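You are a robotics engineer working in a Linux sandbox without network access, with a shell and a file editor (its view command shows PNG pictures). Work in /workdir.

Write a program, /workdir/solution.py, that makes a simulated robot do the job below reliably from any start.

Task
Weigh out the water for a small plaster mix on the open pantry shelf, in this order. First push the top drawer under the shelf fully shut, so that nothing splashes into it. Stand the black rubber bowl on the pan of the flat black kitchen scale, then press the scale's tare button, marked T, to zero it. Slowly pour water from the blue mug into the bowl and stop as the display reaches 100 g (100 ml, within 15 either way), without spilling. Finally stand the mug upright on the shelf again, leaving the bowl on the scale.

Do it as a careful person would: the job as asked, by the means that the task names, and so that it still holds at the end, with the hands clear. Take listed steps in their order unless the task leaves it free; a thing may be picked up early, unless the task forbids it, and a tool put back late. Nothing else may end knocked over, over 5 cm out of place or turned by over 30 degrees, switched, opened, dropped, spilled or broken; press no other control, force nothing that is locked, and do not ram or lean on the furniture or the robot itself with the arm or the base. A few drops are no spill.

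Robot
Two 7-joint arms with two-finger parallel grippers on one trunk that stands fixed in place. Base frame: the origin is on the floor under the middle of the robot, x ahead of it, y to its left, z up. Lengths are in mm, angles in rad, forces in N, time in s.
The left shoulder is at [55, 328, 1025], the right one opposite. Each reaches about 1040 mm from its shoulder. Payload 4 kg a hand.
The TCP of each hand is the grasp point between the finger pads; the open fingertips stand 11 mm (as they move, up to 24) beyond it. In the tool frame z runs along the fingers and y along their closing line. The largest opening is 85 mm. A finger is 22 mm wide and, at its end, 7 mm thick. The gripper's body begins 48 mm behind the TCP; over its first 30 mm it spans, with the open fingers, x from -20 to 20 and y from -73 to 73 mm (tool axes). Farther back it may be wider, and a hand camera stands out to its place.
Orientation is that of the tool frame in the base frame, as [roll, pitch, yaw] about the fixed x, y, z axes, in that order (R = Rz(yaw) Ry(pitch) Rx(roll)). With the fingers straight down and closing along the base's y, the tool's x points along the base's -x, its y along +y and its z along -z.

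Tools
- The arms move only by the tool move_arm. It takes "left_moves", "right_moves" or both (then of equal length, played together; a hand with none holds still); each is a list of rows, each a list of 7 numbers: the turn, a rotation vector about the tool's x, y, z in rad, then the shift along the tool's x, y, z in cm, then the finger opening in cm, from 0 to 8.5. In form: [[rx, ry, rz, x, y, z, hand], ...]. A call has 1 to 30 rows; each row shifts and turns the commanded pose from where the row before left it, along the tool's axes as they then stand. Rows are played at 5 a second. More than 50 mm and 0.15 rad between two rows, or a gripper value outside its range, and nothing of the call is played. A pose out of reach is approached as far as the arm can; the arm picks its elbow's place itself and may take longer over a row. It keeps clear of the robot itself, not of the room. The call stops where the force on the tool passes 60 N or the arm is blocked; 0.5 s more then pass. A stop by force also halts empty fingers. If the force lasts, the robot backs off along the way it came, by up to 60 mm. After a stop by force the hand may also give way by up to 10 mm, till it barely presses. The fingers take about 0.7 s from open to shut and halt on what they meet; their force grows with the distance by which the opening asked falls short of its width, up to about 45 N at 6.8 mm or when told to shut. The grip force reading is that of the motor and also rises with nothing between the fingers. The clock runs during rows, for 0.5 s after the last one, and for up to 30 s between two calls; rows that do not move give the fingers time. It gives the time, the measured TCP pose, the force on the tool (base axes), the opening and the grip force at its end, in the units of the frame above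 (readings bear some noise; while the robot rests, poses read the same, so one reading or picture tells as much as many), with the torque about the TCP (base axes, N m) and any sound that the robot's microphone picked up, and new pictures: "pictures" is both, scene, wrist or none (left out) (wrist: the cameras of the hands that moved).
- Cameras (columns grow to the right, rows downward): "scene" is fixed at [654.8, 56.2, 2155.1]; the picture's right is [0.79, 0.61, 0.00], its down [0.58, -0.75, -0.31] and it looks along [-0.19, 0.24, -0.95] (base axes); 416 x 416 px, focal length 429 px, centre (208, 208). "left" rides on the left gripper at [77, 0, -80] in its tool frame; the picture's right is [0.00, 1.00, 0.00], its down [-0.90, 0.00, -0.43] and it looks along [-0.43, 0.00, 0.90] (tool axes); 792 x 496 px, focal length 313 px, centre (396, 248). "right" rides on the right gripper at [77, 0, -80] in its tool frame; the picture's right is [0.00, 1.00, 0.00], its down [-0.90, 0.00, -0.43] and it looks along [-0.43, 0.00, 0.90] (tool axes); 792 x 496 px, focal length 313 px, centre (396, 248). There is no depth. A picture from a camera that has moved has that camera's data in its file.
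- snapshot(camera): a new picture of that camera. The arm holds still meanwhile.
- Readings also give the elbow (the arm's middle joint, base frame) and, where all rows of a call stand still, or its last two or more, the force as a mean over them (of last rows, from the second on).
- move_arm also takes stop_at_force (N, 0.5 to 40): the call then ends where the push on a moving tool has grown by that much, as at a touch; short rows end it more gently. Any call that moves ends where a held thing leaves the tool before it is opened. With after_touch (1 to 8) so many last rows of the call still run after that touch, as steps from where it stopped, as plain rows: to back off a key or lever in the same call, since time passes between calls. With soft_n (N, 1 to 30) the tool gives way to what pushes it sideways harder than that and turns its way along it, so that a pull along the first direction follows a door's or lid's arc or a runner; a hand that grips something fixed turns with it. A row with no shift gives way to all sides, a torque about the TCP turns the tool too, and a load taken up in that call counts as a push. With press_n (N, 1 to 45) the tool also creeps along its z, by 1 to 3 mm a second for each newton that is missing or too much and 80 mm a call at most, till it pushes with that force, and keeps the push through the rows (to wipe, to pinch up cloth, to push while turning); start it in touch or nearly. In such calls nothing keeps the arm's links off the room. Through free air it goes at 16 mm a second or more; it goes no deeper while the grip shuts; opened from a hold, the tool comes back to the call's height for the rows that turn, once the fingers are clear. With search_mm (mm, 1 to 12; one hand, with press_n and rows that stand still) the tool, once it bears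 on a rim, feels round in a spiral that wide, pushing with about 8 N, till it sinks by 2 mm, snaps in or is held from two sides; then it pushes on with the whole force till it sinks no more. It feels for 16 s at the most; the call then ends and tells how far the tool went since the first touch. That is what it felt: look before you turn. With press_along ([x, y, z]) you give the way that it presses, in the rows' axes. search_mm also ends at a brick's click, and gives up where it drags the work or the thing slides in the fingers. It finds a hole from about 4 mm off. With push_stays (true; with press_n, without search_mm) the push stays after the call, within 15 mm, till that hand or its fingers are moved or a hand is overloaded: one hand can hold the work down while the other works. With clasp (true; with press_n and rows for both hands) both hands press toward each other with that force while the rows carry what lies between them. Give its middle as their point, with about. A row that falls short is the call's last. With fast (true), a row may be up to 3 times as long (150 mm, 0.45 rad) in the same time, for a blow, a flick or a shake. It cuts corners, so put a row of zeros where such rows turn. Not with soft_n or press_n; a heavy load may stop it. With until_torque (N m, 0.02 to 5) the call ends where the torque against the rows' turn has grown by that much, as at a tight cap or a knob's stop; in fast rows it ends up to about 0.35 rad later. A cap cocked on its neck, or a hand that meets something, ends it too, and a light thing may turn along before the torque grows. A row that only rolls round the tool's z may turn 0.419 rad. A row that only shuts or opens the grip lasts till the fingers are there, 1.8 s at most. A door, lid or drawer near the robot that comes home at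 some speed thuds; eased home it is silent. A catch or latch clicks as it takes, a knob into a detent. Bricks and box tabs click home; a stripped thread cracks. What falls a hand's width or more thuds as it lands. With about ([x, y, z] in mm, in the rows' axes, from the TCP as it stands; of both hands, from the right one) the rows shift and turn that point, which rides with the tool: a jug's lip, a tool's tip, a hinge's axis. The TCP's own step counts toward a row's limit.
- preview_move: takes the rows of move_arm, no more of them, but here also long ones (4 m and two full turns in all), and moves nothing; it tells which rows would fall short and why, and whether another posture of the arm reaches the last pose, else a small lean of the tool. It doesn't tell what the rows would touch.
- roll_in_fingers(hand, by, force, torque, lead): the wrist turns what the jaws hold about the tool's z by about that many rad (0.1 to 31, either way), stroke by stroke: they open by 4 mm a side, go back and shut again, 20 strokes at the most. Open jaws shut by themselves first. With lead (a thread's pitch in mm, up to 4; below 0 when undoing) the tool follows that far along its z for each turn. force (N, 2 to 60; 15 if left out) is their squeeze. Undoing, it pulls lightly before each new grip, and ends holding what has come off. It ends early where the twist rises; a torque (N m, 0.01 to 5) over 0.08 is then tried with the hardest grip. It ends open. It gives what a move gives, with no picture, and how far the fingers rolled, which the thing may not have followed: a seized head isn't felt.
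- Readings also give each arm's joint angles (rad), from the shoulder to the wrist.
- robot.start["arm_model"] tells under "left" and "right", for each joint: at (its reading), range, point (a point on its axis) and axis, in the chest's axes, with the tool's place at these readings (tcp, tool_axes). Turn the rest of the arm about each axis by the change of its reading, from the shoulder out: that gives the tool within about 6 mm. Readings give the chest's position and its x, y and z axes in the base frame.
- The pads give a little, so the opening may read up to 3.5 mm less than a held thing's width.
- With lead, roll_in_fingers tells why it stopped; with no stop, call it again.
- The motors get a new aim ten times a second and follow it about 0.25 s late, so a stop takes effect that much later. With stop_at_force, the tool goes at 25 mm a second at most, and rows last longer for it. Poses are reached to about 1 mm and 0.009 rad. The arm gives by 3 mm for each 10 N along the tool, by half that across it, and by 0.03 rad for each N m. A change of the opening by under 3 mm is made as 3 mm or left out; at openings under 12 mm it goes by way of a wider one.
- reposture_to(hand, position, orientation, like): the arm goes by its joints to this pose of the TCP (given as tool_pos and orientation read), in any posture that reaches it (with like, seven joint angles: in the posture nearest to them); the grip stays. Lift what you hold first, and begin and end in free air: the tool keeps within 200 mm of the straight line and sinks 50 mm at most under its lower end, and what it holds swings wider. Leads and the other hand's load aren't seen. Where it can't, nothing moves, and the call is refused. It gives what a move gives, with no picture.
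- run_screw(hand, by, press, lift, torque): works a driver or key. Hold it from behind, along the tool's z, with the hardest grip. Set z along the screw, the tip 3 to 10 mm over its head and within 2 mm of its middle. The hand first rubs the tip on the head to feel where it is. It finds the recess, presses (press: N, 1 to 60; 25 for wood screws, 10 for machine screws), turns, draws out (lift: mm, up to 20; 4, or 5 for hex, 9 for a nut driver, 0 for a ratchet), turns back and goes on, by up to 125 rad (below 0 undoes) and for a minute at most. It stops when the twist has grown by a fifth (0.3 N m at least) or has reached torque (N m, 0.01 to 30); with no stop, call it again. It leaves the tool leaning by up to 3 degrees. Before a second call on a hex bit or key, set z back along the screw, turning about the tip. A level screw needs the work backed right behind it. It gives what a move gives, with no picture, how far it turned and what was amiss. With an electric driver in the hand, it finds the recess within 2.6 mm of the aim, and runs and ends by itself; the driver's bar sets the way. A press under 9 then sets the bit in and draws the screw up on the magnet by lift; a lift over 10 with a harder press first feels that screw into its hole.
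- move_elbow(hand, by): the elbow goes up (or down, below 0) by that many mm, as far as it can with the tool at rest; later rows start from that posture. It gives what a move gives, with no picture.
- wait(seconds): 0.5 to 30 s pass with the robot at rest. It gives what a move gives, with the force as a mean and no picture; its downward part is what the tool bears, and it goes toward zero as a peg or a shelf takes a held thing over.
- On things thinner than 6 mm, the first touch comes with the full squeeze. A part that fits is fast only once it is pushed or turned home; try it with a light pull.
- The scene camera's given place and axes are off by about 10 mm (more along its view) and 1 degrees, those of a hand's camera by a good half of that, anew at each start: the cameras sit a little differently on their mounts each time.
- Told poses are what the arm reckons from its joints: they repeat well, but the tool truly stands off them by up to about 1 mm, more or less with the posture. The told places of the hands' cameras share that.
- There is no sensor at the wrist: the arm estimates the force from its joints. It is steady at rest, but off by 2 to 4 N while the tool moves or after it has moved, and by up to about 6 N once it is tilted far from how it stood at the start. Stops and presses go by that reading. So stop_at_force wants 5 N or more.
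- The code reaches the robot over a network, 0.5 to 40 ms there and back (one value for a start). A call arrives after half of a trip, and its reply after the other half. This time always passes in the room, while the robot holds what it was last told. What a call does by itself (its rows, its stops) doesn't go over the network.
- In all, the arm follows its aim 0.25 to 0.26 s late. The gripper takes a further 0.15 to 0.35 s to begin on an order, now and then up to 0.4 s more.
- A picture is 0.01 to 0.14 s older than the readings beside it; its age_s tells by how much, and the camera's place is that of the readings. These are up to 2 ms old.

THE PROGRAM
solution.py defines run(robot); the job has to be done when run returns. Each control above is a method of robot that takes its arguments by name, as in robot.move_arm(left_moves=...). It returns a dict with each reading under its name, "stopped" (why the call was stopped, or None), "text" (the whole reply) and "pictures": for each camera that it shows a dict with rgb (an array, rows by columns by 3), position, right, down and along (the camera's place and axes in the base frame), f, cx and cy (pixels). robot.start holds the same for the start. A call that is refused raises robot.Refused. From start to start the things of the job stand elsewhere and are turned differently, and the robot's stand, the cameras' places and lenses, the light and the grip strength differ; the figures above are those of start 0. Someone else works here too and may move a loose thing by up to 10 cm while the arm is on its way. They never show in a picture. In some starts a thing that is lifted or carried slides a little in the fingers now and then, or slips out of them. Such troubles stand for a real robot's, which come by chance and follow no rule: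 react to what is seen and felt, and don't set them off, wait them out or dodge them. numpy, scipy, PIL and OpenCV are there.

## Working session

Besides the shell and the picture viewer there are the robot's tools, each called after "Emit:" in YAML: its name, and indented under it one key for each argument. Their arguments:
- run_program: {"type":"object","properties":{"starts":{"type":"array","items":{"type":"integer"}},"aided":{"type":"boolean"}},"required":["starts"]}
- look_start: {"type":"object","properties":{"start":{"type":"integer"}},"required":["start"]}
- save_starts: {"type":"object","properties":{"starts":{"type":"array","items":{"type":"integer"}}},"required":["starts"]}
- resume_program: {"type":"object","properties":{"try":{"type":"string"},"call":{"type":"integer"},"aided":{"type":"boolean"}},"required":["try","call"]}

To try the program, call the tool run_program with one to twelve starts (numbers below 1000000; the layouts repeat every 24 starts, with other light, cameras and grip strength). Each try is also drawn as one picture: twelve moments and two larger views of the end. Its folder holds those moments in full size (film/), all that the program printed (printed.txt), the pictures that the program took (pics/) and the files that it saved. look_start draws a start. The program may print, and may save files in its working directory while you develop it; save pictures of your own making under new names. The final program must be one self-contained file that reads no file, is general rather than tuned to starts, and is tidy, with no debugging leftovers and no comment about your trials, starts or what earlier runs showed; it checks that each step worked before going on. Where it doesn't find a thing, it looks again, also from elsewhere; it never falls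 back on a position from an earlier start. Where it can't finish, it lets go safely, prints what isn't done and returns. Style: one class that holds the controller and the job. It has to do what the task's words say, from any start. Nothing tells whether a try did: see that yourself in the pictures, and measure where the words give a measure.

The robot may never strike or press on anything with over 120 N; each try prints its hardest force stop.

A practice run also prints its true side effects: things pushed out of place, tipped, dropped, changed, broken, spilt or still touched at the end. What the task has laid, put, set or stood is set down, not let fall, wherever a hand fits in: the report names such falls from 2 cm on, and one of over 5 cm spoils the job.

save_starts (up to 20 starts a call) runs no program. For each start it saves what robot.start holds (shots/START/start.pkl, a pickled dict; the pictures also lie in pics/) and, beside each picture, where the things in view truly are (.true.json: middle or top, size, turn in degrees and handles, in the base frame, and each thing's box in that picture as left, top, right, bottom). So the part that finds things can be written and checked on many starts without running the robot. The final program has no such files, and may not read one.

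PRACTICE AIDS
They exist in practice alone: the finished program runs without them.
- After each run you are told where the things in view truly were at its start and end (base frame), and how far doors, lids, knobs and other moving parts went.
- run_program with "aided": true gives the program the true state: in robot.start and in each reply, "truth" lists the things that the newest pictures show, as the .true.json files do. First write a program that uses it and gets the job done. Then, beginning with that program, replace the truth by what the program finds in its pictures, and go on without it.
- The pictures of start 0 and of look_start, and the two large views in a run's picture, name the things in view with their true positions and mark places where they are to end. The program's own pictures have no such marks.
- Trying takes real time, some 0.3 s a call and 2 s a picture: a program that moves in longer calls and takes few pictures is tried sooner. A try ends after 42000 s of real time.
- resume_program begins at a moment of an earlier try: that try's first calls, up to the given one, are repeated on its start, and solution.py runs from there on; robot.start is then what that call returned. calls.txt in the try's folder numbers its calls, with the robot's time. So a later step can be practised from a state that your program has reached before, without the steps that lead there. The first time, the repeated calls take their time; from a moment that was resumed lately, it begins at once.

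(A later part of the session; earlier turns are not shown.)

```bash
cd /workdir; ls dev; wc -l dev/core.py dev/see.py dev/job.py dev/seq.py; cat dev/core.py
```

```text
act0.py
b1.py
b2.py
b3.py
bench.py
build.py
c1.py
core.py
core_v1.py
core_v2.py
disp.pkl
dry.py
dryall.sh
e1.py
e2.py
e3.py
e4.py
ed.py
exp1.py
g1.py
g2.py
g3.py
g4.py
g5.py
g6.py
g7.py
g8.py
hook1.py
job.py
job_v1.py
job_v2.py
lay.py
m.png
m2.png
m5.pkl
mkexp.sh
mont.py
off1.py
off2.py
pm.py
s1.py
scenes0.png
scenes12.png
see.py
see_v1.py
see_v2.py
seq.py
seq_v2.py
summ.py
tail.py
v0.py
v1.py
v10.py
v11.py
v12.py
v2.py
v3.py
v4.py
v5.py
v6.py
v7.py
v8.py
v9.py
vexp.py
vis.py
vv.py
w1.py
w2.py
w3.py
w4.py
w5.py
x0.py
x1.py
xlib.py
  531 dev/core.py
  283 dev/see.py
  185 dev/job.py
  378 dev/seq.py
 1377 total
"""Weigh 100 g of water into the rubber bowl on the pantry shelf.

Lengths are in mm and angles in rad. Poses are 4 x 4 frames in the base frame. A thing's frame
lies in the middle of its foot; the mug's x points along its handle and the scale's y away from
its display. The bay's frame lies in the middle of the shelf top, with y pointing into the pantry.
"""
from functools import partial
from itertools import product
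from types import SimpleNamespace

import cv2
import numpy as np
from scipy.optimize import least_squares
from scipy.spatial.transform import Rotation

HANDS = ("left", "right")
LOOSE = ("mug", "scale", "bowl")
DEG = np.pi / 180
X, Y, Z = np.eye(3)

SHELF_HEIGHT = 1034.0
SHELF_HALF = (508.0, 256.0)
SHELF_THICKNESS = 15.0
RAIL_TOP, RAIL_MIDDLE, RAIL_SHUT = -70.0, -80.0, -225.0
SCALE_SIZE = (170.0, 220.0, 18.0)
PAN = (0.0, 18.0, 18.0)
BUTTON = (55.0, -86.0, 21.0)
DISPLAY = (0.0, -86.0, 18.5)
DISPLAY_SIZE = (60.0, 24.0)
# The middle line of each vessel's wall: radius at the foot, radius at the rim, height, half thickness.
WALLS = {"bowl": (51.0, 59.5, 60.0, 2.5), "mug": (37.5, 37.5, 95.0, 1.5)}
HANDLE = np.array([(42, 0, 79), (52, 0, 81), (62, 0, 77), (69, 0, 68), (71, 0, 57), (68, 0, 45),
                   (61, 0, 35), (52, 0, 28), (42, 0, 24)], float)
HANDLE_RADIUS = 7.0
ABOVE_THINGS = 105.0
CAMERA = np.array([[0, -0.903, -0.43, 77], [1, 0, 0, 0], [0, -0.43, 0.903, -80], [0, 0, 0, 1]])
CAMERA_DIP = 25.5 * DEG
# Edges of one open finger's pad in the tool frame, the darker side on their left.
PAD_EDGES = [((11, 43.8, -25), (11, 43.8, 5), 9), ((11, 49, 5), (11, 49, -25), 7),
             ((11, 48.5, -27.8), (11, 44.3, -27.8), 4), ((-9, 42.6, -27.8), (9, 42.6, -27.8), 7),
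             ((-11, 42.6, 5), (-11, 42.6, -25), 9), ((6, 42.6, 10.8), (-6, 42.6, 10.8), 7),
             ((11, 48, 7.3), (11, 44, 7.3), 4)]
MARGINS = {"walls": 8, "shelf": 8, "drawer": 10, "scale": 8, "bowl": 10, "mug": 10, "handle": 10, "robot": 30}

# For finding each thing: the first search's reach, the thing's radius and its edges' full contrast.
SOUGHT = {"bay": (20, 500, 0.12), "scale": (14, 120, 0.5), "bowl": (12, 0, 0.5), "mug": (12, 65, 0.15),
          "rim": (12, 0, 0.25), "display": (4, 30, 0.5), "pads": (1.5, 0, 0.25)}
# The middle lines of the display's bold letters, in hundredths of the font's size.
GLYPHS = {
    "0": "28,64 16,59 11,46 11,21 17,8 28,5 41,10 45,24 45,47 41,59 28,64",
    "1": "12,56 31,63 29,6 12,5 47,6",
    "2": "11,55 18,62 30,64 42,60 45,50 40,38 17,20 8,7 47,6",
    "3": "10,56 19,62 29,64 42,59 45,49 34,35 25,35 34,35 47,21 42,8 28,5 18,6 9,14",
    "4": "39,5 40,62 33,61 5,20 50,19",
    "5": "43,64 13,63 11,37 31,40 42,37 47,25 44,12 34,5 21,6 10,12",
    "6": "43,59 31,64 18,61 10,46 11,19 18,8 30,4 42,9 47,22 42,35 33,38 12,36",
    "7": "9,64 46,62 31,35 24,22 21,5",
    "8": "28,36 17,40 10,53 17,61 28,64 40,61 46,53 38,38 17,35 8,19 14,7 28,4 41,7 47,20 39,33 28,36",
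    "9": "11,11 24,5 39,8 46,24 44,51 39,61 27,64 13,59 10,44 14,33 27,30 44,33",
    "g": "49,43 26,49 15,44 11,28 14,10 25,5 45,9 49,47 48,-5 41,-14 28,-16 14,-11",
    "-": "9,26 24,26",
}
ADVANCES = {"#": 55.6, " ": 27.8, "g": 61.1, "-": 33.3}
FONT_SIZE, LINE_WIDTH = 21.3, 50.4

WIDE = 85.0
# The two grips: the fingers' opening, how far back they start, and the least and most width of a good hold.
PINCH = SimpleNamespace(opening=34.0, back=45.0, least=1.0, most=12.0)
CLASP = SimpleNamespace(opening=WIDE, back=65.0, least=72.0, most=82.0)
# Falling water weighs on the pan, so the display stands a little over what stays in the bowl.
STOP_GRAMS, ENOUGH_GRAMS = 102, 90
ROUNDS = 16
DIP_IN = 30
LIP_PAST_MIDDLE = ((0, 30, 45, 65, 90), (0, 25, 41, 41, 30))
ASIDES = np.array([-60, -50, -40, -30, -15, 15, 30, 40, 50, 60]) * DEG


def frame(place=(0, 0, 0), turn=(0, 0, 0)):
    """Frames from places and rotation vectors, over any leading axes."""
    place, turn = np.broadcast_arrays(np.asarray(place, float), np.asarray(turn, float))
    out = np.tile(np.eye(4), place.shape[:-1] + (1, 1))
    out[..., :3, :3] = Rotation.from_rotvec(turn.reshape(-1, 3).copy()).as_matrix().reshape(place.shape + (3,))
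    out[..., :3, 3] = place
    return out


def along(axis, amount):
    return frame(place=np.multiply.outer(amount, axis))


def about(axis, angle):
    return frame(turn=np.multiply.outer(angle, axis))


def aim(heading, dip, roll=0.0):
    """The tool pointing toward a heading and dipping under the level, its camera on top."""
    return about(Z, heading) @ about(Y, np.pi / 2 + dip) @ about(Z, np.pi + roll)


def place_of(poses):
    return poses[..., :3, 3]


def heading_of(vectors):
    return np.arctan2(vectors[..., 1], vectors[..., 0])


def turn_of(poses):
    return Rotation.from_matrix(poses[..., :3, :3].reshape(-1, 3, 3)).as_rotvec().reshape(poses.shape[:-2] + (3,))


def upright(poses, height=SHELF_HEIGHT):
    """The frames set upright at a height, keeping their places in plan and their headings."""
    return along(Z, height) @ frame(place_of(poses) * (1, 1, 0)) @ about(Z, heading_of(poses[..., :3, 0]))


def distance(poses, others):
    return np.linalg.norm(place_of(poses) - place_of(others), axis=-1)


def on_scale(pose):
    return pose[2, 3] > SHELF_HEIGHT + SCALE_SIZE[2] - 1


def carry(poses, points):
    """Points (m, 3) given in each of the frames, in the frames' parent."""
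    return np.asarray(points, float) @ np.swapaxes(poses[..., :3, :3], -1, -2) + poses[..., None, :3, 3]


def spoke(radius, height, angle):
    return np.stack([radius * np.cos(angle), radius * np.sin(angle), np.full_like(angle, height)], -1)


def ring(radius, height, count):
    return spoke(radius, height, np.arange(count) * 2 * np.pi / count)


def choices(*options):
    """Every combination of the options, one flat array for each."""
    return [grid.ravel() for grid in np.meshgrid(*[np.asarray(o, float) for o in options], indexing="ij")]


def chain(*parts):
    """Ways (n, k, 4, 4) from single poses (n, 4, 4) and runs of poses (n, j, 4, 4)."""
    return np.concatenate([p[:, None] if p.ndim == 3 else p for p in parts], 1)


def fill(ways, step=30.0, turn=0.13):
    """The ways with enough poses put in that none is over a step or a turn from the last."""
    out = [ways[:, :1]]
    for start, end in zip(np.swapaxes(ways, 0, 1), np.swapaxes(ways, 0, 1)[1:]):
        shift, spin = place_of(end) - place_of(start), turn_of(np.linalg.inv(start) @ end)
        count = max(1, np.linalg.norm(shift, axis=1).max() / step, np.linalg.norm(spin, axis=1).max() / turn)
        share = np.linspace(0, 1, int(np.ceil(count)) + 1)[1:, None]
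        out.append(frame(place=shift[:, None] * share) @ start[:, None] @ frame(turn=spin[:, None] * share))
    return np.concatenate(out, 1)


def box_gap(points, low, high):
    """Signed distance from points to a box."""
    out = np.maximum(np.float32(low) - points, points - np.float32(high))
    return np.linalg.norm(np.maximum(out, 0), axis=-1) + np.minimum(out.max(-1), 0)


def ball_gap(points, balls):
    """Distance from points to the nearest of some balls (x, y, z, radius)."""
    gap = np.full(points.shape[:-1], np.inf, np.float32)
    x, y, z = np.ascontiguousarray(np.moveaxis(points, -1, 0))
    for bx, by, bz, radius in np.float32(balls):
        np.minimum(gap, np.sqrt((x - bx) ** 2 + (y - by) ** 2 + (z - bz) ** 2) - radius, out=gap)
    return gap


def strokes(line):
    """A line of points as short strokes (..., m, 2, 3)."""
    return np.stack([line[..., :-1, :], line[..., 1:, :]], -2)


def arc(radius, height, middle):
    """Circles as 36 strokes each, anticlockwise, with their middle strokes at these angles."""
    return strokes(spoke(radius, height, middle[:, None] + np.linspace(-np.pi, np.pi, 37)))


def rectangle(width, depth, corner, count):
    """The sides of a rectangle round the origin, anticlockwise, without its corners."""
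    x, y = width / 2, depth / 2
    ends = [((x, corner - y, 0), (x, y - corner, 0)), ((x - corner, y, 0), (corner - x, y, 0))]
    half = np.concatenate([strokes(np.linspace(*pair, count + 1)) for pair in ends])
    return np.concatenate([half, -half])


def shifts(xs, ys, zs=(0,)):
    return frame(np.transpose(choices(xs, ys, zs)))


def glyph(letter):
    """A letter's ink, rows running upward; row 48 lies on the display's middle line."""
    line = np.array([point.split(",") for point in GLYPHS[letter].split()], np.int32) + np.int32([0, 24])
    ink = cv2.polylines(np.zeros((100, 62), np.float32), [line], False, 1, 12)
    return cv2.GaussianBlur(ink, (0, 0), 3)[2:98, :int(ADVANCES.get(letter, ADVANCES["#"]))]


def both_ways(lines):
    return np.concatenate([lines, lines[..., ::-1, :]], -3)


def sample(image, pixels):
    """The image at pixels (..., 2); NaN outside it."""
    flat = np.nan_to_num(np.float32(pixels).reshape(-1, 2), nan=-9)
    rows = np.pad(flat, ((0, -len(flat) % 1024), (0, 0))).reshape(-1, 1024, 2)
    values = cv2.remap(image, rows, None, cv2.INTER_LINEAR, borderValue=np.nan)
    return values.ravel()[:len(flat)].reshape(pixels.shape[:-1])


class WaterWeigher:
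    """Shuts the drawer, stands the bowl on the scale, tares, pours and puts the mug back."""

    def __init__(self, robot):
        self.robot = robot
        self.state = robot.start
        self.random = np.random.default_rng(0)
        self.command = {hand: self.pose(hand) for hand in HANDS}
        self.opening = {hand: WIDE for hand in HANDS}
        self.things = {}
        self.rail = RAIL_SHUT - 300
        self.wall_doubt = 40.0
        self.parked = set()
        self.exits = {}
        self.load = None
        self.shut = self.tared = self.poured = self.dry = False
        self.grams = self.setbacks = 0
        self.mount = {camera: np.eye(4) for camera in (*HANDS, "scene")}

    # ---- The arms as the planner knows them ----

    def pose(self, hand):
        turn = Rotation.from_euler("xyz", self.state[hand + "_orientation"]).as_rotvec()
        return frame(self.state[hand + "_tool_pos"], turn)

    def joints(self, hand):
        return np.array(self.state[hand + "_joint angles"])

    def limits(self, hand):
        return np.array(self.robot.start["arm_model"][hand]["range"]).T

    def forward(self, hand, joints):
        """Tool poses, and a point on each joint's axis with that axis, for joint angles (n, 7)."""
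        model = self.robot.start["arm_model"][hand]
        link = np.tile(frame(self.robot.start["chest position"]), (len(joints), 1, 1))
        points, axes = [], []
        for angle, point, axis in zip((joints - model["at"]).T, np.array(model["point"]), np.array(model["axis"])):
            points.append(link[:, :3, :3] @ point + place_of(link))
            axes.append(link[:, :3, :3] @ axis)
            twist = np.zeros((4, 4))
            twist[:3, :3], twist[:3, 3] = np.cross(np.eye(3), axis), np.cross(point, axis)
            angle = angle[:, None, None]
            link = link @ (np.eye(4) + np.sin(angle) * twist + (1 - np.cos(angle)) * (twist @ twist))
        tool = frame(model["tcp"], Rotation.from_matrix(np.transpose(model["tool_axes"])).as_rotvec())
        return link @ tool, np.stack(points, 1), np.stack(axes, 1)

    def solve(self, hand, joints, goals, rounds):
        """Least joint motion toward the goals, as the arm does it; also how far off it ends (mm)."""
        for left in range(rounds, -1, -1):
            tool, points, axes = self.forward(hand, joints)
            spin = np.cross(tool[:, :3, :3], goals[:, :3, :3], axis=1).sum(2) / 2
            error = np.hstack([(place_of(goals) - place_of(tool)) / 300, spin])
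            if not left:
                return joints, np.abs((tool - goals)[:, :3] * [300, 300, 300, 1]).max((1, 2)), points
            jacobian = np.concatenate([np.cross(axes, place_of(tool)[:, None] - points) / 300, axes], 2)
            square = np.swapaxes(jacobian, 1, 2) @ jacobian + 5e-4 * np.eye(6)
            step = (jacobian @ np.linalg.solve(square, error[..., None]))[..., 0]
            step /= np.maximum(1, np.abs(step).max(1, keepdims=True) / 0.5)
            joints = np.clip(joints + step, *self.limits(hand))

    @staticmethod
    def fingertip(opening):
        """How far the fingertips stand beyond the TCP."""
        return 57 * np.sqrt(1 - (opening / 114 - 0.11) ** 2) - 33

    def hand_balls(self, opening):
        """The hand as balls (x, y, z, radius) in the tool frame."""
        half, tip = opening / 2, self.fingertip(opening)
        corner, pivot = np.array([half + 24, tip - 52]), np.array([55 + 0.08 * opening, -66 - 0.26 * opening])
        finger = [(7, half + 4, tip - 4, 4), (4, half + 7, tip - 13, 7), (4, half + 7, tip - 23, 7),
                  (4, half + 7, tip - 33, 7), (9, half + 11, tip - 48, 10), (11, half / 2 + 10, tip / 2 - 62, 8),
                  (6, *corner, 9), (6, *(corner + pivot) / 2, 9), (6, *pivot, 9)]
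        fingers = [(sx * x, sy * y, z, r) for x, y, z, r in finger for sx in (-1, 1) for sy in (-1, 1)]
        body = [(0, 0, -69, 20), (0, -22, -82, 21), (0, 22, -82, 21), (-40, 0, -102, 22), (82, 0, -100, 21),
                (52, 0, -115, 12), (65, -27, -157, 22), (65, 27, -157, 22), (0, 0, -128, 42), (0, 0, -170, 42),
                (0, 0, -215, 42), (0, 0, -255, 44), (0, 0, -305, 60)]
        return np.array(fingers + body, float)

    @staticmethod
    def vessel_balls(name):
        """A vessel's outside as small balls in its own frame."""
        foot, rim, height, half = WALLS[name]
        wall = np.vstack([ring(foot + (rim - foot) * s, half + (height - 2 * half) * s, 16) for s in (0, .4, .7, 1)])
        balls = np.column_stack([wall, np.full(len(wall), half)])
        if name == "mug":
            balls = np.vstack([balls, np.column_stack([HANDLE, np.full(len(HANDLE), HANDLE_RADIUS)])])
        return balls

    @staticmethod
    def arm_balls(points):
        """Upper arm and forearm as ball centres and radii, from the points on the joints' axes."""
        shoulder, elbow, wrist = (points[..., k, None, :] for k in (1, 3, 5))
        upper = shoulder + (elbow - shoulder) * np.array([.4, .6, .8, 1])[:, None]
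        lower = elbow + (wrist - elbow) * np.array([.25, .5, .75])[:, None]
        return np.concatenate([upper, lower], -2), np.array([50, 50, 55, 70, 55, 50, 55.0])

    def body_balls(self, hand, joints):
        """A whole arm with its hand, coarsely, at each of the joint angles (n, 7)."""
        tool, points, _ = self.forward(hand, joints)
        centres, radii = self.arm_balls(points)
        coarse = np.array([(0, -40, -15, 35), (0, 40, -15, 35), (0, -42, -68, 40), (0, 42, -68, 40),
                           (75, 0, -105, 32), (-10, 0, -120, 55), (35, 0, -160, 62), (0, 0, -235, 48),
                           (0, 0, -305, 62)], float)
        centres = np.concatenate([centres, carry(tool, coarse[:, :3])], 1)
        return np.column_stack([centres.reshape(-1, 3), np.tile(np.r_[radii, coarse[:, 3]], len(joints))])

    # ---- Clearance ----

    def gap(self, name, points, hand):
        """Distance from points to one kind of obstacle, as it concerns this hand."""
        if name == "robot":
            other = self.other(hand)
            trunk = np.minimum(box_gap(points, (-100, -470, 0), (170, 470, 745)),
                               box_gap(points, (-90, -32, 0), (-26, 32, 2000)))
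            arm = ball_gap(points, self.body_balls(other, self.joints(other)[None]))
            return np.minimum(np.minimum(trunk, arm), points[..., 0] + 300)
        owner = {"handle": "mug", "mug": "mug", "bowl": "bowl", "scale": "scale"}.get(name, "bay")
        if owner not in self.things:
            return np.full(points.shape[:-1], np.inf)
        pose = np.float32(self.things[owner])
        local = (points - place_of(pose)) @ pose[:3, :3]
        wide, deep = SHELF_HALF
        if name == "walls":
            out, inward = wide - np.abs(local[..., 0]), -deep - local[..., 1]
            sides = np.hypot(np.maximum(out, 0), np.maximum(inward, 0)) + np.minimum(np.maximum(out, inward), 0)
            return np.minimum(sides, deep - local[..., 1]) - self.wall_doubt
        if name in ("shelf", "things"):
            top = ABOVE_THINGS if name == "things" else 0
            front = -deep - 35 * (name == "things")
            return box_gap(local, (-wide, front, -SHELF_THICKNESS), (wide, deep, top))
        if name == "drawer":
            return box_gap(local, (-wide, self.rail, -1100), (wide, deep, RAIL_TOP))
        if name == "scale":
            half = np.array(SCALE_SIZE) / 2
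            return box_gap(local - np.float32(Z * half), -half, half)
        if name == "handle":
            return ball_gap(local, self.vessel_balls("mug")[-len(HANDLE):])
        foot, rim, height, half = WALLS[name]
        level = np.clip(local[..., 2], 0, height - half)
        aside = np.hypot(local[..., 0], local[..., 1]) - foot - (rim - foot) * level / height
        return np.hypot(aside, local[..., 2] - level) - half

    def crowding(self, hand, centres, radii, margins, ease=8.0):
        """For each row of ball centres a cost that grows near obstacles; infinite within a margin."""
        cost = np.zeros(len(centres))
        centres = np.float32(centres)
        for name, margin in margins.items():
            alive = np.flatnonzero(np.isfinite(cost))
            if margin is not None and len(alive):
                spare = (self.gap(name, centres[alive], hand) - radii).reshape(len(alive), -1).min(1) - margin
                cost[alive] += np.where(spare < 0, np.inf, 2 * np.exp(-np.abs(spare) / ease))
        return cost

    @staticmethod
    def own(name):
        """Margins that leave out a vessel which is being carried."""
        return dict.fromkeys(("mug", "handle") if name == "mug" else (name,))

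    def hand_cost(self, hand, ways, opening, **margins):
        balls = self.hand_balls(opening)
        return self.crowding(hand, carry(fill(ways), balls[:, :3]), balls[:, 3], {**MARGINS, **margins})

    def load_cost(self, hand, ways, name, **margins):
        """The cost of a vessel's own ways, which may start or end on the shelf."""
        balls = self.vessel_balls(name)
        margins = {**MARGINS, **self.own(name), "shelf": None, "drawer": None, **margins}
        return self.crowding(hand, carry(fill(ways), balls[:, :3]), balls[:, 3], margins)

    # ---- Planning ----

    @staticmethod
    def other(hand):
        return HANDS[hand == "left"]

    def bearing(self, hand, pose):
        """The heading from this hand's shoulder to a frame."""
        return heading_of(place_of(pose) - self.robot.start["arm_model"][hand]["point"][1])

    def overreach(self, hand, ways):
        """A cost for ways that take the wrist very far from the shoulder or very near it."""
        shoulder = np.add(self.robot.start["arm_model"][hand]["point"][1], self.robot.start["chest position"])
        reach = np.linalg.norm(carry(ways, [(0, 0, -310)])[..., 0, :] - shoulder, axis=-1)
        spare = np.minimum(728 - reach, reach - 265).min(1)
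        return np.where(spare < 0, np.inf, 2 * np.exp(-np.abs(spare) / 25))

    def postures(self, hand, ways, from_here=False, tries=8):
        """The arm's cost for each way, and its joint angles along it from the best posture.

        from_here leads the ways on from the present posture.
        """
        count, (low, high) = len(ways), self.limits(hand)
        if from_here:
            steps, tries = fill(chain(np.tile(self.command[hand], (count, 1, 1)), ways)), 1
            joints = np.tile(self.joints(hand), (count, 1))
        else:
            steps = np.repeat(fill(ways), tries, 0)
            joints = self.random.uniform((-1.5, .2, -2, .8, -1.8, -1.5, -2.2), (1, 1.2, 1, 2, 1.8, 1.5, 2.2),
                                         (count * tries, 7))
            joints[::tries] = self.joints(hand)
        joints = self.solve(hand, joints, steps[:, 0], 3 if from_here else 20)[0]
        track, misses, points = [], [], []
        for goals in np.swapaxes(steps, 0, 1):
            joints, miss, axis_points = self.solve(hand, joints, goals, 2)
            track.append(joints), misses.append(miss), points.append(axis_points)
        track, points = np.stack(track, 1), np.stack(points, 1)
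        spare = np.minimum(track - low, high - track).min(1)
        spare[:, 3] = np.minimum(spare[:, 3], track[:, :, 3].min(1) - 0.25)
        pace = np.abs(np.diff(track, axis=1, prepend=track[:, :1])).max((1, 2))
        cost = 3 * np.exp(-spare / 0.15).sum(1) + 12 * pace ** 2 + 0.08 * np.abs(track[:, 0] - self.joints(hand)).sum(1)
        cost += np.maximum(0, SHELF_HEIGHT + 120 - points[:, :, 3, 2].min(1)) / 100
        cost[(np.max(misses, 0) > 2) | (spare.min(1) < (0 if from_here else 0.06)) | (pace > 0.6)] = np.inf
        alive = np.isfinite(cost)
        if alive.any():
            room = {"walls": 10, "shelf": 10, "drawer": 10, "bowl": 15, "mug": 15, "robot": 15 if from_here else 30}
            cost[alive] += self.crowding(hand, *self.arm_balls(points[alive]), room, ease=25)
        best = cost.reshape(count, tries).argmin(1) + np.arange(count) * tries
        return cost[best], track[best]

    def plans(self, hand, ways_for, from_here, keep):
        """Such of the more promising ways as the arm can follow. After setbacks others get their chance."""
        ways, cost, *settings = ways_for(hand)
        cost = cost + self.overreach(hand, ways) + min(self.setbacks, 4) * self.random.random(len(cost))
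        order = np.argsort(cost)[:np.isfinite(cost).sum()]
        if not len(order):
            return []
        if len(order) > keep:
            order = order[np.int32(np.linspace(0, 1, keep) ** 2.5 * (len(order) - keep)) + np.arange(keep)]
        return [SimpleNamespace(hand=hand, way=ways[index], cost=cost[index] + arm, track=track,
                                settings=[setting[index] for setting in settings])
                for index, arm, track in zip(order, *self.postures(hand, ways[order], from_here)) if np.isfinite(arm)]

    def choose(self, ways_for, hands=HANDS, from_here=False, suits=None, keep=100):
        """The best plan for any of the hands that suits, or None."""
        plans = [plan for hand in hands for plan in self.plans(hand, ways_for, from_here, keep)]
        return next(filter(suits, sorted(plans, key=lambda plan: plan.cost)), None)

    # ---- Moving ----

    def play(self, hand, steps, **options):
        """Moves through closely spaced poses. Returns why the move was stopped, if it was."""
        self.parked.discard(hand)
        for first in range(0, len(steps), 30):
            part = steps[first:first + 30]
            moves = np.linalg.inv(np.concatenate([self.command[hand][None], part[:-1]])) @ part
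            rows = np.column_stack([turn_of(moves), place_of(moves) / 10, np.full(len(part), self.opening[hand] / 10)])
            self.state = self.robot.move_arm(**{hand + "_moves": rows.tolist()}, **options)
            short = "out of reach" in self.state["text"]
            self.command[hand] = self.pose(hand) if self.state["stopped"] or short else part[-1]
            if short:
                raise RuntimeError(f"the {hand} arm fell short of its way")
            if "left the tool" in self.state["text"]:
                self.load, self.exits[hand] = None, ()
                raise RuntimeError("the vessel slipped from the fingers")
            if self.state["stopped"]:
                return self.state["stopped"]
        return None

    def feel(self, hand, goal, force, step=4.0):
        """Moves slowly toward the goal till the push has grown by this force. Tells whether it did."""
        steps = fill(np.array([[self.command[hand], goal]]), step, 0.02)[0, 1:]
        return bool(self.play(hand, steps, stop_at_force=force))

    def go(self, hand, *poses, step=30.0, turn=0.1):
        """Moves through the poses, easing off toward the last; any stop is an error."""
        steps = fill(np.array([[self.command[hand], *poses]]), step, turn)
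        steps = np.concatenate([steps[0, 1:-1], fill(steps[:, -2:], step / 2, turn / 2)[0, 1:]])
        stopped = self.play(hand, steps)
        if stopped:
            raise RuntimeError(stopped)

    def grip(self, hand, opening):
        """Sets the fingers and returns the opening that they come to."""
        self.opening[hand] = opening
        self.play(hand, self.command[hand][None])
        return self.state[hand + "_grip_width"]

    def detour_cost(self, hand, vias, goal, count):
        """The cost of going by the joints to a posture through each of the vias, looked at in so many steps."""
        tracks = np.concatenate([np.linspace(self.joints(hand), vias, count, axis=1),
                                 np.linspace(vias, goal, count, axis=1)], 1)
        tools, points, _ = self.forward(hand, tracks[:, 1:-1].reshape(-1, 7))
        (centres, radii), balls = self.arm_balls(points), self.hand_balls(WIDE)
        centres = np.concatenate([centres, carry(tools, balls[:, :3])], 1)
        margins = {"walls": 7, "things": 0, "drawer": 7, "robot": 20}
        cost = self.crowding(hand, centres, np.r_[radii, balls[:, 3]], margins, ease=35).reshape(len(vias), -1)
        return cost.max(1) + 3 * cost.mean(1) + 0.5 * np.linalg.norm(np.diff(tracks, axis=1), axis=2).sum(1)

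    def swing(self, hand, goal):
        """Goes by the joints to a posture, staying above everything that may stand on the shelf."""
        self.parked.discard(hand)
        start = self.joints(hand)
        for spread in (0.5, 1.0, 1.5):
            vias = (start + goal) / 2 + self.random.normal(size=(120, 7)) * np.linspace(0, spread, 120)[:, None]
            vias = np.clip(vias, *(self.limits(hand) * 0.95 + 0.02))
            best = np.argsort(self.detour_cost(hand, vias, goal, 12))[:16]
            cost = self.detour_cost(hand, vias[best], goal, 90)
            if np.isfinite(cost.min()):
                break
        else:
            raise RuntimeError(f"no free way for the {hand} arm")
        via = vias[best[cost.argmin()]]
        legs = [(start, goal)] if best[cost.argmin()] == 0 else [(start, via), (via, goal)]
        for first, last in legs:
            for joints in np.linspace(first, last, int(np.abs(last - first).max() / 0.8) + 2)[1:]:
                tool = self.forward(hand, joints[None])[0][0]
                self.state = self.robot.reposture_to(
                    hand=hand, position=place_of(tool).tolist(), like=joints.tolist(),
                    orientation=Rotation.from_matrix(tool[:3, :3]).as_euler("xyz").tolist())
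                self.command[hand] = self.pose(hand)
                if self.state["stopped"]:
                    raise RuntimeError(self.state["stopped"])

    def lifted(self, poses, spare=25.0):
        """The tool poses raised till the whole hand is above everything on the shelf."""
        balls = self.hand_balls(WIDE)
        lowest = (carry(poses, balls[:, :3])[..., 2] - balls[:, 3]).min(-1)
        return along(Z, np.maximum(0, SHELF_HEIGHT + ABOVE_THINGS + spare - lowest)) @ poses
```

```bash
cd /workdir; cat dev/see.py
```

```text
    # ---- Seeing ----

    def view(self, camera, picture):
        """A picture as how dark and how blue each pixel is, with what the robot itself hides."""
        rgb = cv2.GaussianBlur(np.float32(picture["rgb"]), (0, 0), 0.7)
        rgb /= np.float32(np.median(rgb[rgb.sum(2) >= np.median(rgb.sum(2))] + 1, axis=0))
        axes = np.transpose([picture["right"], picture["down"], picture["along"]])
        view = SimpleNamespace(
            camera=camera, told=frame(picture["position"], Rotation.from_matrix(axes).as_rotvec()),
            f=picture["f"], centre=np.float32([picture["cx"], picture["cy"]]) - 0.5,
            dark=-np.log(rgb.mean(2) + 0.07), blue=np.log((rgb[..., 2] + 0.2) / (rgb[..., 0] + 0.2)), robot=[])
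        for hand in HANDS:
            balls = self.hand_balls(self.state[hand + "_grip_width"])
            balls = np.column_stack([carry(self.pose(hand), balls[:, :3]), balls[:, 3] + (20 if camera == "scene" else 3)])
            view.robot += [balls[k:k + 8:2] for k in range(32) if k % 4 < 2] + [balls[36:37 if hand == camera else 39]]
            if hand != camera:
                view.robot += [balls[k:k + 2] for k in range(39, len(balls) - 1)]
                view.robot += list(self.body_balls(hand, self.joints(hand)[None])[:7, None] + (0, 0, 0, 15))
        return view

    def eye(self, view):
        return view.told @ self.mount[view.camera]

    @staticmethod
    def project(view, points):
        """Pixels of points in the camera's frame, and the pixels per mm there."""
        size = np.float32(view.f) / np.where(points[..., 2:] > 20, points[..., 2:], np.float32(np.nan))
        return view.centre + size * points[..., :2], size

    def feature(self, view, name):
        """The image in which a thing stands out, blank where something else is in the way."""
        image = view.blue.clip(0, 0.8) if name == "mug" else view.dark.copy()
        held = name == "mug" and self.load and self.load.hand == view.camera
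        shapes = [] if name == "pads" or held else list(view.robot)
        for other in {"bay": ("scale", "bowl", "mug"), "scale": ("bowl", "mug"), "bowl": ("mug",), "rim": ("mug",)}.get(name, ()):
            if other in self.things:
                balls = self.vessel_balls(other) if other in WALLS else np.insert(
                    np.transpose(choices((-65, 65), (-90, 90), (5,))), 3, 22, 1)
                shapes.append(np.column_stack([carry(self.things[other], balls[:, :3]), balls[:, 3] + 5]))
        for balls in shapes:
            middle, size = self.project(view, carry(np.linalg.inv(self.eye(view)), balls[:, :3]))
            rim = (middle[:, None] + (size * balls[:, 3:])[:, None] * ring(1.1, 0, 12)[:, :2]).reshape(-1, 2)
            rim = rim[np.isfinite(rim[:, 0])]
            if len(rim):
                cv2.fillConvexPoly(image, cv2.convexHull(np.int32(rim)), np.nan)
        return image

    def outline(self, name, eyes):
        """The edges that a thing shows to eyes (n, 3) in its frame; each has the thing on its left."""
        if name == "pads":
            pad = np.concatenate([strokes(np.linspace(start, end, count)) for start, end, count in PAD_EDGES])
            return np.concatenate([pad, pad[:, ::-1] * (1, -1, 1)])[None]
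        if name == "bay":
            x, y = SHELF_HALF
            lines = [np.linspace((-x + 30, y, 0), (x - 30, y, 0), 19)]
            lines += [np.linspace((side, -y + 20, 0), (side, y - 30, 0), 11) for side in (-x, x)]
            lines += [np.linspace((side, y, 30), (side, y, 330), 6) for side in (-x, x)]
            return both_ways(np.concatenate([strokes(line) for line in lines]))[None]
        if name == "display":
            return rectangle(*DISPLAY_SIZE, 2, 8)[None, :, ::-1]
        if name == "scale":
            width, depth, height = SCALE_SIZE
            corners = arc(14, 0, np.zeros(1))[0, 1::3]
            corners += np.sign(corners.mean(1, keepdims=True)) * (width / 2 - 14, depth / 2 - 14, 0)
            sides = np.concatenate([rectangle(width, depth, 14, 10), corners])
            outward = np.cross(sides[:, 1] - sides[:, 0], Z)
            facing = ((eyes[:, None] - sides[:, 0]) * outward).sum(2) > 0
            sides = sides + np.where(facing, 3, height - 2)[..., None, None] * Z
            display = rectangle(*DISPLAY_SIZE, 2, 5)[:, ::-1] + DISPLAY
            return np.concatenate([sides, np.broadcast_to(display, (len(eyes), *display.shape))], 1)
        foot, rim, height, half = WALLS.get(name, WALLS["bowl"])
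        toward, away = heading_of(eyes), np.hypot(eyes[:, 0], eyes[:, 1]) + 1e-6
        if name == "rim":
            return np.concatenate([arc(rim + half, height - 1, toward), arc(rim - half, height, toward)[:, 12:-12]], 1)
        seen = np.arccos(np.minimum(1, (foot + half + (rim - foot) * eyes[:, 2] / height) / away))
        angle = np.radians(np.arange(-175, 180, 10))
        facing = (np.abs(angle) < seen[:, None])[..., None, None]
        lip = arc(rim - half, height, toward) if name == "bowl" else arc(rim + 1, height - 1, toward)[:, :, ::-1]
        sides = [strokes(np.linspace(spoke(foot + half, 2, turn), spoke(rim + half, height - 1, turn), 7, axis=1))
                 for turn in (toward + seen, toward - seen)]
        sides = np.concatenate([sides[0], sides[1][:, :, ::-1]], 1)
        parts = [np.where(facing, arc(foot + half, 2, toward), arc(rim + half, height - 1, toward)),
                 np.where(facing, lip, np.nan)[:, 9:-9], np.where(seen[:, None, None, None] > 0.9, sides, np.nan)]
        if name == "mug":
            sight = HANDLE - eyes[:, None]
            nearest = -(HANDLE[:, :2] * sight[..., :2]).sum(2) / (sight[..., :2] ** 2).sum(2)
            within = np.sort((np.array([0, height]) - HANDLE[:, 2:]) / sight[..., 2:])
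            passing = HANDLE + sight * np.clip(nearest, within[..., 0], within[..., 1])[..., None]
            free = np.hypot(passing[..., 0], passing[..., 1]) > rim + half
            tube = both_ways(strokes(np.where(free[..., None], HANDLE, np.nan)))
            outward = np.cross(tube[:, :, 1] - tube[:, :, 0], eyes[:, None] - tube[:, :, 0])
            parts.append(tube + 5 * (outward / np.linalg.norm(outward, axis=2, keepdims=True))[:, :, None])
        return np.concatenate(parts, 1)

    def trace(self, view, name, poses):
        """A thing's outline at each pose, in the picture: pixels, outward normals, pixels per mm."""
        local = np.linalg.inv(self.eye(view)) @ poses
        lines = self.outline(name, place_of(np.linalg.inv(local)))
        points = np.float32(carry(local, lines.reshape(len(lines), -1, 3))).reshape(len(poses), -1, 2, 3)
        ends, size = self.project(view, points)
        step = ends[:, :, 1] - ends[:, :, 0]
        normals = step[..., ::-1] * np.float32([-1, 1]) / (np.linalg.norm(step, axis=2, keepdims=True) + 1e-6)
        return (ends[:, :, 0] + ends[:, :, 1]) / 2, normals, size[:, :, 0], lines

    def match(self, view, image, name, poses, reach):
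        """How much of a thing's outline shows within reach (mm) at each pose, less what is missing."""
        scores = []
        for first in range(0, len(poses), 2000):
            middles, normals, size, lines = self.trace(view, name, poses[first:first + 2000])
            out = normals * np.maximum(size * reach, 1.5)
            inside = np.max([sample(image, middles + share * out) for share in (-1, -0.5, 0, 0.5, 1)], 0)
            contrast = (inside - sample(image, middles + 2 * out + normals)) / SOUGHT[name][2]
            scores.append(np.nansum(1.5 * np.clip(contrast, 0, 1) - 0.5, 1) / np.isfinite(lines.sum((2, 3))).sum(1))
        return np.concatenate(scores)

    def search(self, view, name, poses):
        """The best matching pose near any of the poses, and its score."""
        image = self.feature(view, name)
        reach, radius, _ = SOUGHT[name]
        x, y, turn = choices((-1, 0, 1), (-1, 0, 1), (-1, 0, 1) if radius else (0,))
        for reach in reach * 0.7 ** np.arange(4):
            score = self.match(view, image, name, poses, reach)
            best = np.argsort(-score)[:30]
            steps = along(X, x * reach / 2) @ along(Y, y * reach / 2) @ about(Z, turn * reach / 2 / max(radius, 1))
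            found, poses = poses[best[0]], (poses[best, None] @ steps).reshape(-1, 4, 4)
        return found, score.max()

    def align(self, view, name, pose, spread, pivot=None, reach=8.0):
        """Fits a thing's outline to the picture's edges. Returns its pose and the share that fits.

        spread is how far it may shift along and turn about the axes of the pivot, or its own.
        """
        image = self.feature(view, name)
        pivot = pose if pivot is None else pivot
        change, before, after = np.zeros(6), np.linalg.inv(self.eye(view)) @ pivot, np.linalg.inv(pivot) @ pose
        for width in (reach, reach / 2, reach / 4):
            pose = pivot @ frame(*(change * spread).reshape(2, 3)) @ after
            middles, normals, size, lines = (part[0] for part in self.trace(view, name, pose[None]))
            offsets = np.maximum(3, size * width) * np.linspace(-1, 1, 41)
            across = middles[:, None] + offsets[..., None] * normals[:, None]
            inner, outer = (0 * normals, 14 * size * normals) if name == "bay" else (-normals, normals)
            drop = np.mean([sample(image, across + (inner + k * normals[:, ::-1] * (1, -1))[:, None]) -
                            sample(image, across + (outer + k * normals[:, ::-1] * (1, -1))[:, None]) for k in (-1.5, 0, 1.5)], 0)
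            strength = np.nan_to_num(drop).max(1) / SOUGHT[name][2]
            good = (strength > 0.15) & np.isfinite(drop[:, 10:31]).all(1)
            edges = across[np.arange(len(across)), np.nan_to_num(drop).argmax(1)][good]
            points, normals = carry(after, lines[good].mean(1)), normals[good]
            slack = (1.2 if name == "bay" else 0.4) + size[good, 0] * width / 8

            def misses(change):
                pixels = self.project(view, carry(before @ frame(*(change * spread).reshape(2, 3)), points))[0]
                return np.nan_to_num(((pixels - edges) * normals).sum(1)) / slack

            def errors(change):
                miss = misses(change)
                return np.r_[np.sign(miss) * np.sqrt(np.log1p(miss ** 2) * np.minimum(1, strength[good])), change]

            change = least_squares(errors, change, max_nfev=30).x
        return pivot @ frame(*(change * spread).reshape(2, 3)) @ after, np.sum(np.abs(misses(change)) < 2) / np.isfinite(lines.sum((1, 2))).sum()

    def spot(self, view, image, pose, xs, ys):
        """The image on a grid in the xy plane of a frame."""
        points = np.stack([*np.meshgrid(xs, ys), np.zeros((len(ys), len(xs)))], -1)
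        return sample(image, self.project(view, carry(np.linalg.inv(self.eye(view)) @ pose, points))[0])

    def look(self, camera, settle=True):
        if settle and camera in HANDS:
            self.state = self.robot.wait(seconds=0.5)
        return self.view(camera, self.robot.snapshot(camera=camera)["pictures"][camera])

    def calibrate(self, view):
        """Finds how a hand's camera sits on its mount from where it sees the open fingers."""
        tool, across = self.pose(view.camera), np.arange(-13, 14, 1.5)
        near = self.eye(view) @ shifts(across, across, np.arange(-25, 26, 2.5)) @ np.linalg.inv(self.eye(view)) @ tool
        pads = self.search(view, "pads", near)[0]
        pivot = pads @ np.linalg.inv(tool) @ self.eye(view)
        pads, share = self.align(view, "pads", pads, (4, 4, 6, .005, .005, .005), pivot, reach=1.6)
        if share > 0.5:
            self.remount(view, pads, tool)

    def remount(self, view, seen, true):
        """Corrects a camera's place, so that what it saw at one pose lies at another."""
        self.mount[view.camera] = np.linalg.inv(view.told) @ true @ np.linalg.inv(seen) @ self.eye(view)

    def find_bay(self, view):
        """The bay by the shadows in its corners, or None; near where it is known to be, if it is."""
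        if "bay" in self.things:
            poses = self.things["bay"] @ shifts(*[np.arange(-50, 51, 25)] * 2)
        else:
            poses = shifts(np.arange(-250, 251, 25), np.arange(650, 1151, 25), [SHELF_HEIGHT])
            poses = (about(Z, np.arange(-162, -17, 3) * DEG)[:, None] @ poses).reshape(-1, 4, 4)
        bay, score = self.search(view, "bay", poses)
        if score < 0.3:
            return None
        if view.camera == "scene":
            return self.align(view, "bay", bay, (8, 8, 8, .008, .008, .008), self.eye(view), reach=20)[0]
        return self.align(view, "bay", bay, (10, 10, 0, 0, 0, .02), reach=20)[0]

    def bound_drawer(self, view):
        """The drawer can't stand out to where the brown floor shows through the plane of its top."""
        across, depths = np.arange(-350, 351, 10), np.arange(RAIL_SHUT - 300, RAIL_SHUT - 30, 4)
        blue = self.spot(view, view.blue, self.things["bay"] @ along(Z, RAIL_TOP), across, depths)
        floor = np.convolve((blue < -0.12).mean(1) > 0.3, np.ones(7))[:len(depths)] == 7
        self.rail = depths[floor].max(initial=self.rail)

    def settled(self, name, poses):
        """A thing's poses as it rests there: on the shelf, on the scale, or a bowl leaning on the scale's edge."""
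        poses = upright(poses)
        if name == "scale" or "scale" not in self.things:
            return poses
        scale, foot, half = self.things["scale"], WALLS[name][0], np.multiply(SCALE_SIZE, 0.5)
        local = carry(np.linalg.inv(scale), place_of(poses)) * (1, 1, 0)
        outward = (local - local.clip(-half, half)) @ scale[:3, :3].T
        away = np.linalg.norm(outward, axis=1)
        lean = np.arctan(SCALE_SIZE[2] / (away + foot)) * ((away > 0) & (away < foot - 6) & (name == "bowl"))
        places = place_of(poses) + np.outer(np.where(away > 0, foot * np.sin(lean), SCALE_SIZE[2]), Z)
        return frame(places, np.cross(Z, outward) * (lean / (away + 1e-9))[:, None]) @ frame(turn=turn_of(poses))

    def locate(self, view, name, enough=None, within=170.0):
        """Looks for a loose thing where it was, and wherever it may have gone. Tells whether it was seen.

        enough is the least score; left out, it follows from how much of the thing should be in view.
        """
        reach, radius, _ = SOUGHT[name]
        turns = about(Z, np.linspace(0, 2 * np.pi, max(1, int(0.75 * radius / reach) * 4), endpoint=False))
        poses = self.things["bay"] @ shifts(np.arange(-470, 471, 1.4 * reach), np.arange(-250, 221, 1.4 * reach))
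        last = self.things.get(name)
        if last is not None:
            poses = poses[distance(poses, last) < within]
        pose, score = self.search(view, name, (self.settled(name, poses)[:, None] @ turns).reshape(-1, 4, 4))
        guesses = [pose]
        if last is not None:
            near, near_score = self.search(view, name, last[None])
            if near_score > score - (0.04 if name == "mug" else 0.35 if on_scale(last) else 0.15):
                guesses, score = [last, near], near_score
        if score < (enough or np.clip(0.5 * self.shown(view, name), 0.13, 0.4)):
            return False
        shape = "rim" if name == "bowl" and on_scale(guesses[0]) else name
        fits = [self.align(view, shape, guess, (10, 10, 1, .003, .003, 0.2 if radius else 0), reach=6) for guess in guesses]
        pose, share = max(fits, key=lambda fit: fit[1] - distance(fit[0], guesses[0]) / 200)
        coarse = view.camera == "scene" or (shape == "rim" and share < 0.4)
        if not coarse or last is None or distance(pose, last) > 25:
            self.things[name] = self.settled(name, pose[None])[0]
        return True

    def shown(self, view, name):
        """The share of a thing's outline that should be in view."""
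        middles, _, _, lines = self.trace(view, name, self.things[name][None])
        return np.isfinite(sample(self.feature(view, name), middles)).sum() / np.isfinite(lines.sum((2, 3))).sum()

    def inspect(self, hand, name):
        """Takes a close look at a thing, and notes whatever else shows clearly."""
        view = self.look(hand)
        bay, share = self.align(view, "bay", self.things["bay"], (3, 3, 0, 0, 0, .003), reach=16)
        if share > 0.25:
            self.things["bay"] = bay
        if name not in [other for other in LOOSE if self.locate(view, other, None if other == name else 0.6)]:
            raise RuntimeError(f"the {name} is not where it was")
        return view

    def read(self, view, likely=0):
        """The grams that the scale's display shows, or None. In doubt it takes the figure nearer the likely one."""
        near = self.things["scale"] @ frame(DISPLAY) @ shifts(*[np.arange(-12, 13, 4)] * 2)
        display = self.search(view, "display", near)[0]
        display = self.align(view, "display", display, (5, 5, 3, .02, .02, .05), reach=3)[0]
        readings = [(0.55, None)]
        for layout in ("# g", "## g", "### g", "-# g", "-## g"):
            advances = np.array([ADVANCES[kind] for kind in layout])
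            size = min(FONT_SIZE / 100, LINE_WIDTH / advances.sum())
            cells = []
            for kind, left, advance in zip(layout, np.cumsum(advances) - advances - advances.sum() / 2, advances):
                if kind != " ":
                    xs, ys = size * (left + np.arange(-4, advance + 2)), size * np.arange(-49, 53)
                    cell = np.nan_to_num(self.spot(view, view.dark, display, xs, ys))
                    cells.append([(cv2.matchTemplate(cell, glyph(letter), cv2.TM_CCOEFF_NORMED).max(), letter)
                                  for letter in ("0123456789" if kind == "#" else kind)])
            for letters in product(*cells):
                scores, text = zip(*letters)
                grams = int("".join(text[:-1]))
                fit = (min(scores) + sum(scores) / len(scores)) / 2
                readings.append((fit - min(abs(grams - likely) / 500, 0.08), grams))
        return max(readings, key=lambda reading: reading[0])[1]
```

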